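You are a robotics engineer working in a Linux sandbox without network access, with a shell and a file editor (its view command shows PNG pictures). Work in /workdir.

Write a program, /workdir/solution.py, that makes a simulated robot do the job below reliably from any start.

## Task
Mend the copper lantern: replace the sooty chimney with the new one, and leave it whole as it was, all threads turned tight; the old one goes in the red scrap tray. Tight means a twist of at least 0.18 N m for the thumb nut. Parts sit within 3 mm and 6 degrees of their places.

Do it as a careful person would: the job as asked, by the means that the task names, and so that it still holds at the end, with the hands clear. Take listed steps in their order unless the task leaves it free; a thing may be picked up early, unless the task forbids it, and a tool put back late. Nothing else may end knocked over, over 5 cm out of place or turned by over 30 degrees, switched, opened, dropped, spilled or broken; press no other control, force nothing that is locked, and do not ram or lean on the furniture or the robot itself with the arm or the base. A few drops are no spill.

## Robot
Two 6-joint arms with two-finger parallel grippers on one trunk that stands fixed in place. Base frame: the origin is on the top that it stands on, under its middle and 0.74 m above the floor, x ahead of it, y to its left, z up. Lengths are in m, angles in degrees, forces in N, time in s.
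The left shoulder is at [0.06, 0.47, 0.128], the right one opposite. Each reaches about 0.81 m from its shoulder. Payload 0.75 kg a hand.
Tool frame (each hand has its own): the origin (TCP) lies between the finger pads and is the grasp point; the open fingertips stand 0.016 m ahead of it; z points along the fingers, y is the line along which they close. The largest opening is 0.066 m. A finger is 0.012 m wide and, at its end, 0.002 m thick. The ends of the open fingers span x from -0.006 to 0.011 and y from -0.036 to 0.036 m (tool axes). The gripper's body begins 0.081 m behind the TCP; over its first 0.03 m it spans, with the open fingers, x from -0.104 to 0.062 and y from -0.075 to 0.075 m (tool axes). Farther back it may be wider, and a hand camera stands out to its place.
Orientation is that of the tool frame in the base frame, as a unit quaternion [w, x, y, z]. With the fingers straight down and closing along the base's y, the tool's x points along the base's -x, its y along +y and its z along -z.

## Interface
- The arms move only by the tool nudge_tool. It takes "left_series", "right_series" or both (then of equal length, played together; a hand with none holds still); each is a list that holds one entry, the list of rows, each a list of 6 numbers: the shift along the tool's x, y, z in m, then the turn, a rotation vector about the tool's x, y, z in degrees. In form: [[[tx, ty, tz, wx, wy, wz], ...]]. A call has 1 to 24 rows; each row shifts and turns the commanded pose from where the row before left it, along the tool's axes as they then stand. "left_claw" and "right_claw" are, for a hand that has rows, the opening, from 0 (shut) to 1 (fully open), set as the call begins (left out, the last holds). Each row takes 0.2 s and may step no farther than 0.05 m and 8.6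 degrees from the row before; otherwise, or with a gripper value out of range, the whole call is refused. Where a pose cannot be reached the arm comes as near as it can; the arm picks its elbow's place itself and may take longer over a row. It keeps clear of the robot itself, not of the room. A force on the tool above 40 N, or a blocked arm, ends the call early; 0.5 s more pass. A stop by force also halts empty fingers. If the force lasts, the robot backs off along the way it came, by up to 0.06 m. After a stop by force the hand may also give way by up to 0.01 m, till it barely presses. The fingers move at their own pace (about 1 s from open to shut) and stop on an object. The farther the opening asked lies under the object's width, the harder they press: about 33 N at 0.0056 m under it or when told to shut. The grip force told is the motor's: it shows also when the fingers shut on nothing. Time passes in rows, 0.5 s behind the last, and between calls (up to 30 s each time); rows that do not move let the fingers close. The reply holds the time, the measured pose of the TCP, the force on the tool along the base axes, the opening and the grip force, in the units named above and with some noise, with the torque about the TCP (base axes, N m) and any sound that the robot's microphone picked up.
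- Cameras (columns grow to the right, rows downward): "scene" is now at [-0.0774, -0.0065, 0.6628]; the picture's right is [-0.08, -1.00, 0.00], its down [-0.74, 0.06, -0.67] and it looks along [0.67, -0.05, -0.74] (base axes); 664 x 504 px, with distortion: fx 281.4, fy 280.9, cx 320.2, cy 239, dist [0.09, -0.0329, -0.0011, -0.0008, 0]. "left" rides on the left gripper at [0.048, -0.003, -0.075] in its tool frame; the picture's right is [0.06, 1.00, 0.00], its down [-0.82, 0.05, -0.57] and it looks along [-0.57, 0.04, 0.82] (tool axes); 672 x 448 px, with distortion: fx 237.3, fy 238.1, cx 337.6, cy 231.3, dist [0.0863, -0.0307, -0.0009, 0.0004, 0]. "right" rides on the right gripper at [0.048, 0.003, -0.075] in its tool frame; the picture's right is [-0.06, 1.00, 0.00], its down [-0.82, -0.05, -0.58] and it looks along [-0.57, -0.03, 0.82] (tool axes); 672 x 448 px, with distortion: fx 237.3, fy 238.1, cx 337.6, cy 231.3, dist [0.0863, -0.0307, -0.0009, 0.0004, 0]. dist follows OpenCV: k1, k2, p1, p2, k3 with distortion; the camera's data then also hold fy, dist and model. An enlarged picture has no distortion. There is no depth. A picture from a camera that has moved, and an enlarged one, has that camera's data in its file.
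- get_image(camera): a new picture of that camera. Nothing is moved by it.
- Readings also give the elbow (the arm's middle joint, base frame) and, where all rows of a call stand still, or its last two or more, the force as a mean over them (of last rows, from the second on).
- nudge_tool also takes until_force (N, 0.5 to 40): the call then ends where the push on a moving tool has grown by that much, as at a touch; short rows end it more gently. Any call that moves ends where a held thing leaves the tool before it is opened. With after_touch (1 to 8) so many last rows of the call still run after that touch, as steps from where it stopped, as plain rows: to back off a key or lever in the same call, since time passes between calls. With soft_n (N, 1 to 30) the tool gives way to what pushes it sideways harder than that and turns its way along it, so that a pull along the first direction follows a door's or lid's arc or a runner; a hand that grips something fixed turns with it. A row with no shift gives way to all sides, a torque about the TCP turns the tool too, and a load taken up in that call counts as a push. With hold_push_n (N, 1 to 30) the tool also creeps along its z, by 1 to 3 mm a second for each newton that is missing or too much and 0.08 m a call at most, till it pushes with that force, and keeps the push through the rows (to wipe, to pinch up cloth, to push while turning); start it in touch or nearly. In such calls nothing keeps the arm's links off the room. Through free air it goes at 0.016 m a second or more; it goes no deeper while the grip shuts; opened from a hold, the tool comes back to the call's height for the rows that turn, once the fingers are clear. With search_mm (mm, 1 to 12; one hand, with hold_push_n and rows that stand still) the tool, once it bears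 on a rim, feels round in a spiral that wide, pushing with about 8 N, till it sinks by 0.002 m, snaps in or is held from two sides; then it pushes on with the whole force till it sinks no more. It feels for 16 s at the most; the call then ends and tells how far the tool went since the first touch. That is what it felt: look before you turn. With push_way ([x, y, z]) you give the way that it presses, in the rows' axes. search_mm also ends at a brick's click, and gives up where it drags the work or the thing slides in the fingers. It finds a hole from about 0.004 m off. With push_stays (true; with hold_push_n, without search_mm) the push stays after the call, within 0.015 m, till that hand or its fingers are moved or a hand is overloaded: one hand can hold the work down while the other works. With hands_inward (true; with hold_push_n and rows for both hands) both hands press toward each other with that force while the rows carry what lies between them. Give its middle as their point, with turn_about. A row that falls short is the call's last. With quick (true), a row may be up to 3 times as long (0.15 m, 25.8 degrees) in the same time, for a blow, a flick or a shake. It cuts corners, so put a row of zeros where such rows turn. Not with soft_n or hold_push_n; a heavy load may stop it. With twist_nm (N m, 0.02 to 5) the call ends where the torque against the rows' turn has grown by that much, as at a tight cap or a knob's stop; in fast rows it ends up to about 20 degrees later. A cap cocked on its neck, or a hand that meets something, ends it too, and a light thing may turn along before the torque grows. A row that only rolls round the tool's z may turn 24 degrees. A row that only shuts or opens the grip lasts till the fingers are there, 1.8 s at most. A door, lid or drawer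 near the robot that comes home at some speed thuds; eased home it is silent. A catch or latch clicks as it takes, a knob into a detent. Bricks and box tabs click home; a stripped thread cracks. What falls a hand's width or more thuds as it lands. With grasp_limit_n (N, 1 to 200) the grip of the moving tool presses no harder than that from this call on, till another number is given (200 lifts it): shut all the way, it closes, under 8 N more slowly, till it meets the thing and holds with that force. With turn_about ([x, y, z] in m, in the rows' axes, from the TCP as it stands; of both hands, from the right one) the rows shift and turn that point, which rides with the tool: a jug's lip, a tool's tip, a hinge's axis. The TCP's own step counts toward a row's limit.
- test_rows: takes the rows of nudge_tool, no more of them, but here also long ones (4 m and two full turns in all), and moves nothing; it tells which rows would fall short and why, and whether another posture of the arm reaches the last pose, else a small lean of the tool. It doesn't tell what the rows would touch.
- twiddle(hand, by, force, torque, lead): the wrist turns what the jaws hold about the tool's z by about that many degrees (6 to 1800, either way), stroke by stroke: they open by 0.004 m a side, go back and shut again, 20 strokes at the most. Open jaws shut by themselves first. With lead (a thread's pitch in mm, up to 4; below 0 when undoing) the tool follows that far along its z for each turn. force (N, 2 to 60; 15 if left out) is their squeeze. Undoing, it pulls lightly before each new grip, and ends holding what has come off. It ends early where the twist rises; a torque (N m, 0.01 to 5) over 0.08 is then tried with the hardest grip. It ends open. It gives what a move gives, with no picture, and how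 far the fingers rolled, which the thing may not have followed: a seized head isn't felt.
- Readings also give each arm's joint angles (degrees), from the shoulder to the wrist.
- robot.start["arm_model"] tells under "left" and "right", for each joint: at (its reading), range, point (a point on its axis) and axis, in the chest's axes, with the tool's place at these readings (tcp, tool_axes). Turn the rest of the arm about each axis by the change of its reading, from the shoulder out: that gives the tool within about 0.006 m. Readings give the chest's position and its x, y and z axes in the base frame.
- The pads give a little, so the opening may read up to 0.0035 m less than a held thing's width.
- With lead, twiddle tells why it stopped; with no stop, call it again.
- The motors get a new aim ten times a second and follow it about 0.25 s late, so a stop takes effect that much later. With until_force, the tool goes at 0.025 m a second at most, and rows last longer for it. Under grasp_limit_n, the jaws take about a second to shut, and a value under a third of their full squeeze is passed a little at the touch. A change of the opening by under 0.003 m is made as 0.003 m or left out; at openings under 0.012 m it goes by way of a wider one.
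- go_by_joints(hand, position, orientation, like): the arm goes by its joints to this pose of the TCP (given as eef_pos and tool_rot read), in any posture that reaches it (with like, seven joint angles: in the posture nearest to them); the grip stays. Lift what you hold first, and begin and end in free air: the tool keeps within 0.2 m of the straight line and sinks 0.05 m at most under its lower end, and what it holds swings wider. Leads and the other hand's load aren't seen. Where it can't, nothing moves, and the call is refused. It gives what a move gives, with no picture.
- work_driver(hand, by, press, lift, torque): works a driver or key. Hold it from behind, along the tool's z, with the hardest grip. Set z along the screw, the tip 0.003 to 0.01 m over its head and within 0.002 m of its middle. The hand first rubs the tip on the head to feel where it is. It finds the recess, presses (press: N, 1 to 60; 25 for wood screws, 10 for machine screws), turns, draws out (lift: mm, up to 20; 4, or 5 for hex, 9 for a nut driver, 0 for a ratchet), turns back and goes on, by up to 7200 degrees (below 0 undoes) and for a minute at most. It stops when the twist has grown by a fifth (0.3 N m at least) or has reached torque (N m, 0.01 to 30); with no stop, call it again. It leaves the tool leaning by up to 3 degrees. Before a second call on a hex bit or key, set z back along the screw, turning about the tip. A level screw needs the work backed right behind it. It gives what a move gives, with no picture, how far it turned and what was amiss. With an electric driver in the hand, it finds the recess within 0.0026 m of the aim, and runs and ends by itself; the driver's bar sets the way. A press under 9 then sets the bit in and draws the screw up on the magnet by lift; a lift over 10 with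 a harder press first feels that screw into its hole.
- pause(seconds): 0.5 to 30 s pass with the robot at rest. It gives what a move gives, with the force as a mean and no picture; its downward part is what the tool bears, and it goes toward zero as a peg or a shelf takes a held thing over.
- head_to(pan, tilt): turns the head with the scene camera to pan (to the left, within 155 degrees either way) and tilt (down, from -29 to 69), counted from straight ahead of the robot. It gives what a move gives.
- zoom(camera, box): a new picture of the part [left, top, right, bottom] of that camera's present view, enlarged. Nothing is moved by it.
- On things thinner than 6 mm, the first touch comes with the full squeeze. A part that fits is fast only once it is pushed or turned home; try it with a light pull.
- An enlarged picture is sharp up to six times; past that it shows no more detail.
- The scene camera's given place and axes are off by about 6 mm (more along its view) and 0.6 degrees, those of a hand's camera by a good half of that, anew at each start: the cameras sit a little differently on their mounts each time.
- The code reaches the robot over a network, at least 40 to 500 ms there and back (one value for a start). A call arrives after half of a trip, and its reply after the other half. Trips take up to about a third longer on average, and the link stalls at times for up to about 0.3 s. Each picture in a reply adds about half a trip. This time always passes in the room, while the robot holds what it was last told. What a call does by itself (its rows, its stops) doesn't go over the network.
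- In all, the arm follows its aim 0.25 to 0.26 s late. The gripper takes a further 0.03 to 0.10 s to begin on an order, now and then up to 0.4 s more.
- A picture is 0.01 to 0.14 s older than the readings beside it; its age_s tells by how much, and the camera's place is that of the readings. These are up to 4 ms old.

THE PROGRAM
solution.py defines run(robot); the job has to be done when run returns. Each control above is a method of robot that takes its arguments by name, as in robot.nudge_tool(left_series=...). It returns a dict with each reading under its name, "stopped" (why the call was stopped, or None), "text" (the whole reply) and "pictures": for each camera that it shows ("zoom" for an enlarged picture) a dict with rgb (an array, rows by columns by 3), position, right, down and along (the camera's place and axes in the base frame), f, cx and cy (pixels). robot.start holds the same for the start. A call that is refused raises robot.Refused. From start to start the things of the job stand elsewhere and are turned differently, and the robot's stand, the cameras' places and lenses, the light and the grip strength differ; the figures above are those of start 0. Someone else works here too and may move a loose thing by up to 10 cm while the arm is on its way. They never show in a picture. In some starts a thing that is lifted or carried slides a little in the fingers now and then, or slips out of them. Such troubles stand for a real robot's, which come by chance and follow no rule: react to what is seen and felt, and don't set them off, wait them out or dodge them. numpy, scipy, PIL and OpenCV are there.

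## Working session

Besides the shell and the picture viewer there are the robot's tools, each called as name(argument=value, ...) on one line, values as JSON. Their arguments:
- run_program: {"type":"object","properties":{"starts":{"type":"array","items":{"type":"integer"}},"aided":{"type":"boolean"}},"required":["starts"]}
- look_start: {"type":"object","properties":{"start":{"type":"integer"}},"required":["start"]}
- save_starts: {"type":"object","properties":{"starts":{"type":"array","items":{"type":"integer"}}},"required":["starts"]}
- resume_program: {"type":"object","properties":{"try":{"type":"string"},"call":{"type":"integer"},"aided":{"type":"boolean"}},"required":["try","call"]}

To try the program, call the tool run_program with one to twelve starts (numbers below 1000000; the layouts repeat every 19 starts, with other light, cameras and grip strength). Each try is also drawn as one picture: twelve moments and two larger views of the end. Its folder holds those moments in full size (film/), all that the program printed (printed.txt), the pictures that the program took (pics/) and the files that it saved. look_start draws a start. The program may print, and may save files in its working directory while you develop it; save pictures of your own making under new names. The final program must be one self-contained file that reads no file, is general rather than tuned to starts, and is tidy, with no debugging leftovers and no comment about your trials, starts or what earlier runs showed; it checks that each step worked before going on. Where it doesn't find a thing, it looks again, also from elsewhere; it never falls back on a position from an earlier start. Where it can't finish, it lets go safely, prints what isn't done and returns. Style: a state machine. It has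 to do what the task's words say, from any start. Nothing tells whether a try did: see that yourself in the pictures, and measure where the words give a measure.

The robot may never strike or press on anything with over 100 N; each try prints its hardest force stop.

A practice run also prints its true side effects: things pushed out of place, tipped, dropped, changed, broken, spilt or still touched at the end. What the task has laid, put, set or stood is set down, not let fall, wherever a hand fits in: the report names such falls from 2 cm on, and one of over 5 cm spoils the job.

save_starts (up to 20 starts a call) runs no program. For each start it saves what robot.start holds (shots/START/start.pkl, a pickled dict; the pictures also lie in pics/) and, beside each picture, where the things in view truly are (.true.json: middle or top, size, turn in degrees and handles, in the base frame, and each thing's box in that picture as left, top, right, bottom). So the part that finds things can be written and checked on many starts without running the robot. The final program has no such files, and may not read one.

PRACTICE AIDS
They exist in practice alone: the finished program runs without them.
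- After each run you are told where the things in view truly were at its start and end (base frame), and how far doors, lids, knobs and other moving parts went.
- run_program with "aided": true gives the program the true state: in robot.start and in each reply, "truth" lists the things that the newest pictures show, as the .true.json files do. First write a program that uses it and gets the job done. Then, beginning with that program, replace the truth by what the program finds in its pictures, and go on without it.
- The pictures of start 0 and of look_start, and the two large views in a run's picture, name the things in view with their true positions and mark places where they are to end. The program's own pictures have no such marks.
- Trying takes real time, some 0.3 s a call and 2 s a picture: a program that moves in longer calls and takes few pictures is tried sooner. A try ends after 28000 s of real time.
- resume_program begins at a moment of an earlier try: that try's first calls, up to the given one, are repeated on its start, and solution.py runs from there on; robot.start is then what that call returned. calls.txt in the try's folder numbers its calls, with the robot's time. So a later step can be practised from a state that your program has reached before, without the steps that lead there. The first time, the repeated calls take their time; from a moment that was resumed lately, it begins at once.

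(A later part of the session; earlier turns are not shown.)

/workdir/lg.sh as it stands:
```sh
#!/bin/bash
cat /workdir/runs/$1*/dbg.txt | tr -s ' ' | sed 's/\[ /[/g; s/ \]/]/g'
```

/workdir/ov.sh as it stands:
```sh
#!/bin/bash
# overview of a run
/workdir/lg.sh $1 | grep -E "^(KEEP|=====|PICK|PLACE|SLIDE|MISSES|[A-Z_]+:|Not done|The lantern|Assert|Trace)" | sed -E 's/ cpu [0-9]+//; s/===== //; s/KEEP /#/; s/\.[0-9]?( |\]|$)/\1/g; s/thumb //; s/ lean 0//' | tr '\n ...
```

run_program(starts=[57,27,61,39,47,29,63,37], aided=true)

```text
start 57: the program ran to its end; ended at 855 s after 570 calls; force stops 0; side effects: ln fount was pushed out of place; picture: runs/032_start57/film.png
truly, at the start (base frame, m): new chimney middle [0.379, 0.052, 0.046], turned -1.0 degrees; ribbed amber globe middle [0.29, -0.035, 0.093], turned 45.0 degrees; copper cowl middle [0.29, -0.035, 0.152], turned 45.0 degrees; brass yoke middle [0.29, -0.035, 0.189], turned 45.0 degrees; thumb nut middle [0.255, -0.071, 0.184], turned 45.0 degrees; thumb nut middle [0.325, 0.0, 0.184], turned 45.0 degrees; sooty chimney middle [0.29, -0.035, 0.084], turned 45.0 degrees; scrap top [0.417, 0.212, 0.014], turned 143.0 degrees; lantern foot middle [0.29, -0.035, 0.1], turned 45.0 degrees; red scrap tray middle [0.417, 0.212, 0.023], turned 143.0 degrees; grey work board middle [0.318, -0.064, 0.005], turned 45.0 degrees; lantern leaflet middle [0.328, 0.397, 0.133], turned 43.0 degrees
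truly, at the end (base frame, m): new chimney middle [0.244, -0.079, 0.084], turned 6.0 degrees; ribbed amber globe middle [0.219, -0.321, 0.039], turned -52.0 degrees; copper cowl middle [0.403, -0.149, 0.03], turned 13.0 degrees; brass yoke middle [0.202, -0.266, 0.027], turned 55.0 degrees; thumb nut middle [0.107, -0.174, 0.017], turned -24.0 degrees; thumb nut middle [0.329, -0.225, 0.017], turned -46.0 degrees; sooty chimney middle [0.427, 0.183, 0.05], turned 124.0 degrees; scrap top [0.417, 0.212, 0.014], turned 143.0 degrees; lantern leaflet middle [0.328, 0.397, 0.133], turned 43.0 degrees

start 27: the program ran to its end; ended at 1462 s after 952 calls; force stops 0; side effects: none; picture: runs/032_start27/film.png
truly, at the start (base frame, m): new chimney middle [0.18, -0.062, 0.046], turned -47.0 degrees; ribbed amber globe middle [0.29, -0.035, 0.093], turned 45.0 degrees; copper cowl middle [0.29, -0.035, 0.152], turned 45.0 degrees; brass yoke middle [0.29, -0.035, 0.189], turned 45.0 degrees; thumb nut middle [0.255, -0.071, 0.184], turned 45.0 degrees; thumb nut middle [0.325, 0.0, 0.184], turned 45.0 degrees; sooty chimney middle [0.29, -0.035, 0.084], turned 45.0 degrees; scrap top [0.413, 0.151, 0.014], turned 127.0 degrees; lantern foot middle [0.29, -0.035, 0.1], turned 45.0 degrees; grey work board middle [0.318, -0.064, 0.005], turned 45.0 degrees; red scrap tray middle [0.413, 0.151, 0.023], turned 127.0 degrees; lantern leaflet middle [0.365, 0.397, 0.133], turned 44.0 degrees
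truly, at the end (base frame, m): new chimney middle [0.293, -0.036, 0.084], turned -63.0 degrees; ribbed amber globe middle [0.294, -0.035, 0.093], turned 43.0 degrees; copper cowl middle [0.294, -0.035, 0.152], turned 47.0 degrees; brass yoke middle [0.294, -0.035, 0.189], turned 47.0 degrees; thumb nut middle [0.26, -0.072, 0.185], turned 14.0 degrees; thumb nut middle [0.328, 0.001, 0.184], turned 52.0 degrees; sooty chimney middle [0.411, 0.129, 0.05], turned 117.0 degrees; scrap top [0.413, 0.151, 0.014], turned 127.0 degrees; lantern leaflet middle [0.365, 0.397, 0.133], turned 44.0 degrees

start 61: the program ran to its end; ended at 1904 s after 1434 calls; force stops 0; side effects: ln fount was pushed out of place; picture: runs/032_start61/film.png
truly, at the start (base frame, m): new chimney middle [0.4, 0.071, 0.046], turned 49.0 degrees; ribbed amber globe middle [0.325, 0.0, 0.093], turned 45.0 degrees; copper cowl middle [0.325, 0.0, 0.152], turned 45.0 degrees; brass yoke middle [0.325, 0.0, 0.189], turned 45.0 degrees; thumb nut middle [0.29, -0.035, 0.184], turned 45.0 degrees; thumb nut middle [0.361, 0.035, 0.184], turned 45.0 degrees; sooty chimney middle [0.325, 0.0, 0.084], turned 45.0 degrees; scrap top [0.552, 0.085, 0.014], turned 45.0 degrees; lantern foot middle [0.325, 0.0, 0.1], turned 45.0 degrees; grey work board middle [0.354, -0.028, 0.005], turned 45.0 degrees; red scrap tray middle [0.552, 0.085, 0.023], turned 45.0 degrees
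truly, at the end (base frame, m): new chimney middle [0.254, -0.074, 0.084], turned 65.0 degrees; ribbed amber globe middle [0.253, -0.073, 0.093], turned 48.0 degrees; copper cowl middle [0.252, -0.073, 0.152], turned 56.0 degrees; brass yoke middle [0.409, -0.106, 0.019], turned -179.0 degrees; thumb nut middle [0.37, -0.078, 0.017], turned 90.0 degrees; thumb nut middle [0.341, -0.221, 0.017], turned -39.0 degrees; sooty chimney middle [0.549, 0.06, 0.05], turned 106.0 degrees; scrap top [0.555, 0.088, 0.014], turned 45.0 degrees; lantern foot middle [0.254, -0.074, 0.099], turned 48.0 degrees; grey work board middle [0.357, -0.025, 0.005], turned 45.0 degrees; lantern leaflet middle [0.287, 0.585, 0.133], turned 112.0 degrees; red scrap tray middle [0.555, 0.088, 0.022], turned 45.0 degrees

start 39: the program ran to its end; ended at 1357 s after 1021 calls; force stops 0; side effects: none; picture: runs/032_start39/film.png
truly, at the start (base frame, m): new chimney middle [0.392, 0.112, 0.046], turned 92.0 degrees; ribbed amber globe middle [0.255, -0.071, 0.093], turned 45.0 degrees; copper cowl middle [0.255, -0.071, 0.152], turned 45.0 degrees; brass yoke middle [0.255, -0.071, 0.189], turned 45.0 degrees; thumb nut middle [0.219, -0.106, 0.184], turned 45.0 degrees; thumb nut middle [0.29, -0.035, 0.184], turned 45.0 degrees; sooty chimney middle [0.255, -0.071, 0.084], turned 45.0 degrees; scrap top [0.481, 0.014, 0.014], turned 45.0 degrees; lantern foot middle [0.255, -0.071, 0.1], turned 45.0 degrees; grey work board middle [0.283, -0.099, 0.005], turned 45.0 degrees; lantern leaflet middle [0.307, 0.395, 0.133], turned 49.0 degrees; red scrap tray middle [0.481, 0.014, 0.023], turned 45.0 degrees
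truly, at the end (base frame, m): new chimney middle [0.256, -0.072, 0.084], turned 154.0 degrees; ribbed amber globe middle [0.255, -0.073, 0.093], turned 51.0 degrees; copper cowl middle [0.255, -0.073, 0.152], turned 51.0 degrees; brass yoke middle [0.255, -0.072, 0.189], turned 45.0 degrees; thumb nut middle [0.22, -0.108, 0.185], turned -140.0 degrees; thumb nut middle [0.291, -0.037, 0.184], turned 18.0 degrees; sooty chimney middle [0.48, -0.006, 0.05], turned -56.0 degrees; scrap top [0.481, 0.014, 0.014], turned 45.0 degrees; lantern leaflet middle [0.307, 0.395, 0.133], turned 49.0 degrees

start 47: the program ran to its end; ended at 1296 s after 959 calls; force stops 0; side effects: none; picture: runs/032_start47/film.png
truly, at the start (base frame, m): new chimney middle [0.138, -0.12, 0.046], turned -105.0 degrees; ribbed amber globe middle [0.255, -0.071, 0.093], turned 45.0 degrees; copper cowl middle [0.255, -0.071, 0.152], turned 45.0 degrees; brass yoke middle [0.255, -0.071, 0.189], turned 45.0 degrees; thumb nut middle [0.219, -0.106, 0.184], turned 45.0 degrees; thumb nut middle [0.29, -0.035, 0.184], turned 45.0 degrees; sooty chimney middle [0.255, -0.071, 0.084], turned 45.0 degrees; scrap top [0.359, 0.136, 0.014], turned 8.0 degrees; lantern leaflet middle [0.282, 0.394, 0.133], turned 46.0 degrees
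truly, at the end (base frame, m): new chimney middle [0.254, -0.072, 0.084], turned -86.0 degrees; ribbed amber globe middle [0.255, -0.071, 0.093], turned 47.0 degrees; copper cowl middle [0.254, -0.071, 0.152], turned 49.0 degrees; brass yoke middle [0.254, -0.071, 0.189], turned 44.0 degrees; thumb nut middle [0.218, -0.106, 0.185], turned -18.0 degrees; thumb nut middle [0.29, -0.037, 0.184], turned 57.0 degrees; sooty chimney middle [0.333, 0.122, 0.05], turned 32.0 degrees; scrap top [0.359, 0.136, 0.014], turned 8.0 degrees; lantern leaflet middle [0.282, 0.394, 0.133], turned 46.0 degrees

start 29: the program ran to its end; ended at 1249 s after 877 calls; force stops 0; side effects: ln yoke on the floor; picture: runs/032_start29/film.png
truly, at the start (base frame, m): new chimney middle [0.416, 0.104, 0.046], turned 59.0 degrees; ribbed amber globe middle [0.255, -0.071, 0.093], turned 45.0 degrees; copper cowl middle [0.255, -0.071, 0.152], turned 45.0 degrees; brass yoke middle [0.255, -0.071, 0.189], turned 45.0 degrees; thumb nut middle [0.219, -0.106, 0.184], turned 45.0 degrees; thumb nut middle [0.29, -0.035, 0.184], turned 45.0 degrees; sooty chimney middle [0.255, -0.071, 0.084], turned 45.0 degrees; scrap top [0.481, 0.014, 0.014], turned 45.0 degrees; lantern leaflet middle [0.316, 0.376, 0.133], turned 36.0 degrees; lantern foot middle [0.255, -0.071, 0.1], turned 45.0 degrees; grey work board middle [0.283, -0.099, 0.005], turned 45.0 degrees; red scrap tray middle [0.481, 0.014, 0.023], turned 45.0 degrees
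truly, at the end (base frame, m): new chimney middle [0.284, -0.052, 0.084], turned 15.0 degrees; ribbed amber globe middle [0.284, -0.053, 0.093], turned 51.0 degrees; copper cowl middle [0.284, -0.054, 0.152], turned 51.0 degrees; brass yoke middle [0.213, -0.648, -0.733], turned 145.0 degrees; thumb nut middle [0.111, -0.157, 0.018], turned 2.0 degrees; thumb nut middle [0.343, -0.221, 0.018], turned -31.0 degrees; sooty chimney middle [0.48, -0.019, 0.05], turned 103.0 degrees; scrap top [0.483, 0.016, 0.014], turned 45.0 degrees; lantern leaflet middle [0.316, 0.376, 0.133], turned 36.0 degrees

start 63: the program ran to its end; ended at 1436 s after 1040 calls; force stops 0; side effects: none; picture: runs/032_start63/film.png
truly, at the start (base frame, m): new chimney middle [0.39, 0.066, 0.046], turned 75.0 degrees; ribbed amber globe middle [0.255, -0.071, 0.093], turned 45.0 degrees; copper cowl middle [0.255, -0.071, 0.152], turned 45.0 degrees; brass yoke middle [0.255, -0.071, 0.189], turned 45.0 degrees; thumb nut middle [0.219, -0.106, 0.184], turned 45.0 degrees; thumb nut middle [0.29, -0.035, 0.184], turned 45.0 degrees; sooty chimney middle [0.255, -0.071, 0.084], turned 45.0 degrees; scrap top [0.481, 0.014, 0.014], turned 45.0 degrees; lantern foot middle [0.255, -0.071, 0.1], turned 45.0 degrees; lantern leaflet middle [0.271, 0.372, 0.133], turned 58.0 degrees; grey work board middle [0.283, -0.099, 0.005], turned 45.0 degrees; red scrap tray middle [0.481, 0.014, 0.023], turned 45.0 degrees
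truly, at the end (base frame, m): new chimney middle [0.254, -0.071, 0.084], turned 74.0 degrees; ribbed amber globe middle [0.253, -0.072, 0.093], turned 48.0 degrees; copper cowl middle [0.253, -0.072, 0.152], turned 46.0 degrees; brass yoke middle [0.253, -0.072, 0.189], turned 44.0 degrees; thumb nut middle [0.218, -0.107, 0.184], turned -145.0 degrees; thumb nut middle [0.289, -0.037, 0.185], turned 160.0 degrees; sooty chimney middle [0.468, -0.006, 0.05], turned 18.0 degrees; scrap top [0.481, 0.014, 0.014], turned 45.0 degrees; lantern leaflet middle [0.271, 0.372, 0.133], turned 58.0 degrees

start 37: the simulator could not run this start; take another
```

```bash
cd /workdir; cat > tr.sh <<'E'
#!/bin/bash
# troubles of all starts of a run
for d in /workdir/runs/$1*; do n=$(basename $d); echo "== $n"; /workdir/ov.sh $n | grep -E "[A-Z_]+: |Not done|Assert|Trace|mended" | cut -c1-${2:-330}; done
E
chmod +x tr.sh; sed -i 's#runs/$1\*/dbg#runs/$(cd /workdir/runs; ls -d $1* | head -1)/dbg#' lg.sh; ./tr.sh 032
```

```text
== 032_start27
#941;CHECK 1437;survey 1437;The lantern is mended;
== 032_start29
#508;PUT_ON 814;PLACE yoke [0 0 162] lantern yaw -19;PUT_ON: the lantern is not where it was;recover 1115;survey 1120;UNLOAD: there is no way to set the yoke aside;recover 1125;survey 1134;UNLOAD: there is no way to set the yoke aside;recover 1135;survey 1143;UNLOAD: there is no way to set the yoke aside;recover 1145;survey 1153
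== 032_start39
#375;PUT_ON 528;PLACE new chimney [174 -215 10] None yaw 80;PUT_ON: the new chimney does not touch down where it should;recover 541;survey 545;PLACE new chimney [174 -215 10] None yaw 80;survey 578
#623;PUT_ON 836;PICK nut [121 -165 10] yaw 1;PUT_ON: the nut is not where it was;recover 847;survey 852
#1008;CHECK 1333;survey 1333;The lantern is mended;
== 032_start47
#946;CHECK 1270;survey 1270;The lantern is mended;
== 032_start57
#490;PUT_ON 752;PUT_ON: there is no way to set the globe aside;recover 752;survey 758
#509;MISSES globe;PUT_ON 779;PUT_ON: there is no way to set the globe aside;recover 779;survey 787
#528;PUT_ON 802;PUT_ON: there is no way to set the globe aside;recover 802;survey 808
#546;PUT_ON 823;PUT_ON: there is no way to set the globe aside;recover 823;survey 829
#564;PUT_ON 844;PUT_ON: there is no way to set the globe aside;give_up 844;Not done: the globe is not in its place; the cowl is not in its place; the yoke is not in its place; the nut is not in its place; the thumb nut is not in its place; the thumb nuts are not tightened; the lantern is not back where it stood;
== 032_start61
#330;SET_ASIDE 535;PLACE globe [370 -176 10] None yaw 0;SET_ASIDE: the globe does not touch down where it should;recover 543;survey 549;PLACE globe [370 -176 10] None yaw 0;survey 577
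#858;PUT_ON 1193;PLACE yoke [0 0 162] lantern yaw -20;PUT_ON: the yoke does not go into its place;recover 1578;survey 1583;PLACE yoke [213 -211 10] None yaw 0;survey 1609
#1340;PUT_ON 1769;PLACE nut [-50 0 167] lantern yaw 109;PUT_ON: the nut is not where it was;recover 1826;survey 1832;SURVEY: the lantern is not where it was;recover 1851;survey 1857;SURVEY: the lantern is not where it was;recover 1874;survey 1880;SURVEY: the lantern is not where it was;recover 1900;Traceback (most recent call la
== 032_start63
#199;SET_ASIDE 324;PLACE nut [111 -174 10] None yaw 0;SET_ASIDE: stopped in row 7 (right hand): the held thing left the tool; the commanded pose is now the measured one;recover 333;survey 339
#775;PUT_ON 1079;PLACE nut [50 0 167] lantern yaw 152;PUT_ON: stopped in row 1 (right hand): the held thing left the tool; the commanded pose is now the measured one;recover 1084;survey 1089
#1026;CHECK 1410;survey 1410;The lantern is mended;
```

```bash
cd /workdir && cat > ins.sh <<'E'
#!/bin/bash
# looks within a step: run from to
/workdir/lg.sh $1 | sed -n "/^KEEP $2\$/,/^KEEP/p" | grep -E "look|fit|true|^ #" | awk '/^ #/{c=$1; i=index($0," F "); F=substr($0,i+3); sub(/ Tz.*/,"",F); next} /fit/{f=$2; s=s" "$4} /look/{print c, f, s, $0, F; s=""}' | sed -E 's/look lantern//; s/ 10\.\]/]/; s/ dq \[[^]]*\]//; s/  */ /g' | cut -c1-170
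E
chmod +x ins.sh; ./ins.sh 032_start29 508 | head -48
```

```text
#512 88 0.92 0.83 [264.7 -77.3] 43.7 held [3.8 0. 17.4] [0.1 0.1] to seat [0.1 -1.6 28.6] [-4.2 -7.3 -3.6]
#516 89 0.94 0.86 [264.8 -77.4] 43.7 held [3.7 0.1 17.2] [0.3 0.2] to seat [0.1 -0.8 19.7] [4.2 8.4 1.4]
#531 90 0.92 0.84 0.86 [265.9 -75.5] 43.9 held [5.4 -0.1 17.9] [2.4 0.2] to seat [-2.7 -0.1 3.] [1.2 3. 10.]
#537 91 0.93 0.85 [265.3 -76.6] 43.9 held [5.9 -0.2 18.] [3.8 0.1] to seat [-1.1 0.5 10.2] [-4. -5. -5.8]
#550 92 0.93 0.85 0.86 [269.5 -72.6] 43.8 held [5.4 0. 17.] [-1.8 0.1] to seat [-2.3 0.7 1.4] [-4.8 -4.3 6.4]
#556 93 0.93 0.85 0.86 [272.8 -73.6] 42.5 held [6.6 -0.1 18.1] [0.5 0.2] to seat [-2.3 1.7 7.3] [-4.7 -4.7 -5.3]
#569 94 0.93 0.84 0.85 [272.7 -69.6] 42.3 held [6. -0.2 18.3] [2.9 0.4] to seat [-1.8 -0.9 3.2] [-4.4 1.5 9.3]
#575 95 0.95 0.84 [279.1 -65.9] 42.2 held [5.5 0. 17.3] [0.4 0.4] to seat [-2. -0.1 9.8] [-1.1 5.3 -1.6]
#584 96 0.96 0.86 [282.1 -62.6] 42.3 held [6.2 0. 17.1] [-6.1 0.4] to seat [-2.7 0.2 5.] [-3.4 1.1 10.3]
#590 97 0.97 0.84 [284. -61.2] 42.4 held [8. 0.1 16.7] [-8.1 0.4] to seat [-3.3 0.3 8.] [-9.9 -9.2 -1.4]
#599 98 0.99 0.84 0.88 [282.8 -57.8] 42.6 held [7.9 0.1 16.6] [-13.9 0.3] to seat [-2.1 -0.2 2.3] [-3.9 -2.3 11.1]
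#606 99 0.97 0.79 0.84 [284.6 -55.9] 42.6 held [8. 0.1 16.7] [-13.3 0.3] to seat [-0.7 0.1 6.7] [-6.4 -9.5 -2.7]
#618 100 0.97 0.8 0.87 [286. -55.2] 43.6 held [8.5 0.1 16.3] [-12.4 0.3] to seat [-0.8 1.2 3.6] [-4.1 -1.7 10.4]
#624 101 0.96 0.85 0.9 [291. -55.] 43.6 held [8.8 0.1 16.1] [-12.4 0.3] to seat [-3.3 2.4 10.6] [-3.9 -3.6 -3.8]
#636 102 0.98 0.78 0.86 [290.5 -52.1] 43.4 held [9.7 -0.2 16.8] [-15.7 0.3] to seat [-2. 0.1 -0.5] [-4.5 -4.6 9.1]
#640 103 0.96 0.83 [292.9 -49.4] 43.3 held [8.4 0. 16.1] [-16.6 0.3] to seat [-1.8 -0.8 8.9] [2.4 5. 0.5]
#652 104 0.97 0.77 0.83 [291.4 -49.8] 43.7 held [9.3 -0.2 16.4] [-21. 0.1] to seat [-1.2 0.2 -0.1] [-3.7 -1.9 9.5]
#661 105 0.92 0.78 0.79 [295.6 -49.] 43.7 held [8.9 0. 15.8] [-20.6 -0.3] to seat [-0.6 -0.3 8.3] [-2.9 -3.2 -5.8]
#672 106 0.94 0.65 0.81 [295.4 -45.7] 43.6 held [9.4 -0. 15.] [-25.3 -0.7] to seat [-0. -0.4 0.8] [-5.3 -1.2 10.]
#678 107 0.94 0.82 [297.5 -46.1] 43.7 held [9.6 -0. 14.7] [-27. -1.2] to seat [-2.4 -1.3 8.4] [-3.1 -1.3 -4.]
#692 108 0.95 0.66 0.79 [294.8 -48.] 44.1 held [9.2 -0. 14.8] [-28.9 -1.7] to seat [0.8 -0.9 5.8] [-4.2 -3.7 7.6]
#697 109 0.96 0.79 [297. -44.4] 44.1 held [9.4 0. 14.5] [-29.3 -2.3] to seat [-1.8 -1.2 9.5] [-2.5 -2.9 4.3]
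#707 110 0.96 0.68 0.78 [295.7 -45.5] 44.3 held [9.1 0. 14.4] [-33. -2.7] to seat [0.4 -0.7 2.7] [-5. -4.6 7.6]
#711 111 0.95 0.72 [294.5 -41.1] 44.0 held [9.8 0. 13.7] [-33. -2.6] to seat [-1.4 -1. 9.4] [-0.6 2.7 1.6]
#726 112 0.95 0.7 0.73 [294.9 -38.5] 46.1 held [10.4 -0. 13.1] [-33.9 -2.4] to seat [-1.2 -0.3 4.9] [-3.9 -2.2 9.]
#734 113 0.87 0.72 0.88 [298. -40.7] 47.4 held [10.4 0. 13.] [-33.6 -2.8] to seat [-1.4 0.5 10.4] [-0.9 -2.3 -4.4]
#744 114 0.91 0.73 0.78 [296.4 -41.7] 48.7 held [10.5 0. 12.8] [-34.2 -3.4] to seat [-1.3 -0.2 5.3] [-2.8 -5.3 5.6]
#751 115 0.91 0.68 0.72 [297.6 -39.7] 49.8 held [11.1 0.2 11.9] [-34.8 -3.3] to seat [-2. 0.3 7.3] [0.8 1. -2.6]
#764 116 0.89 0.45 [297.6 -39.7] 49.8 held [12.1 -0.1 11.2] [-36.5 -3.] to seat [2.5 0.6 5.4] [-1.4 -5.8 7.8]
```

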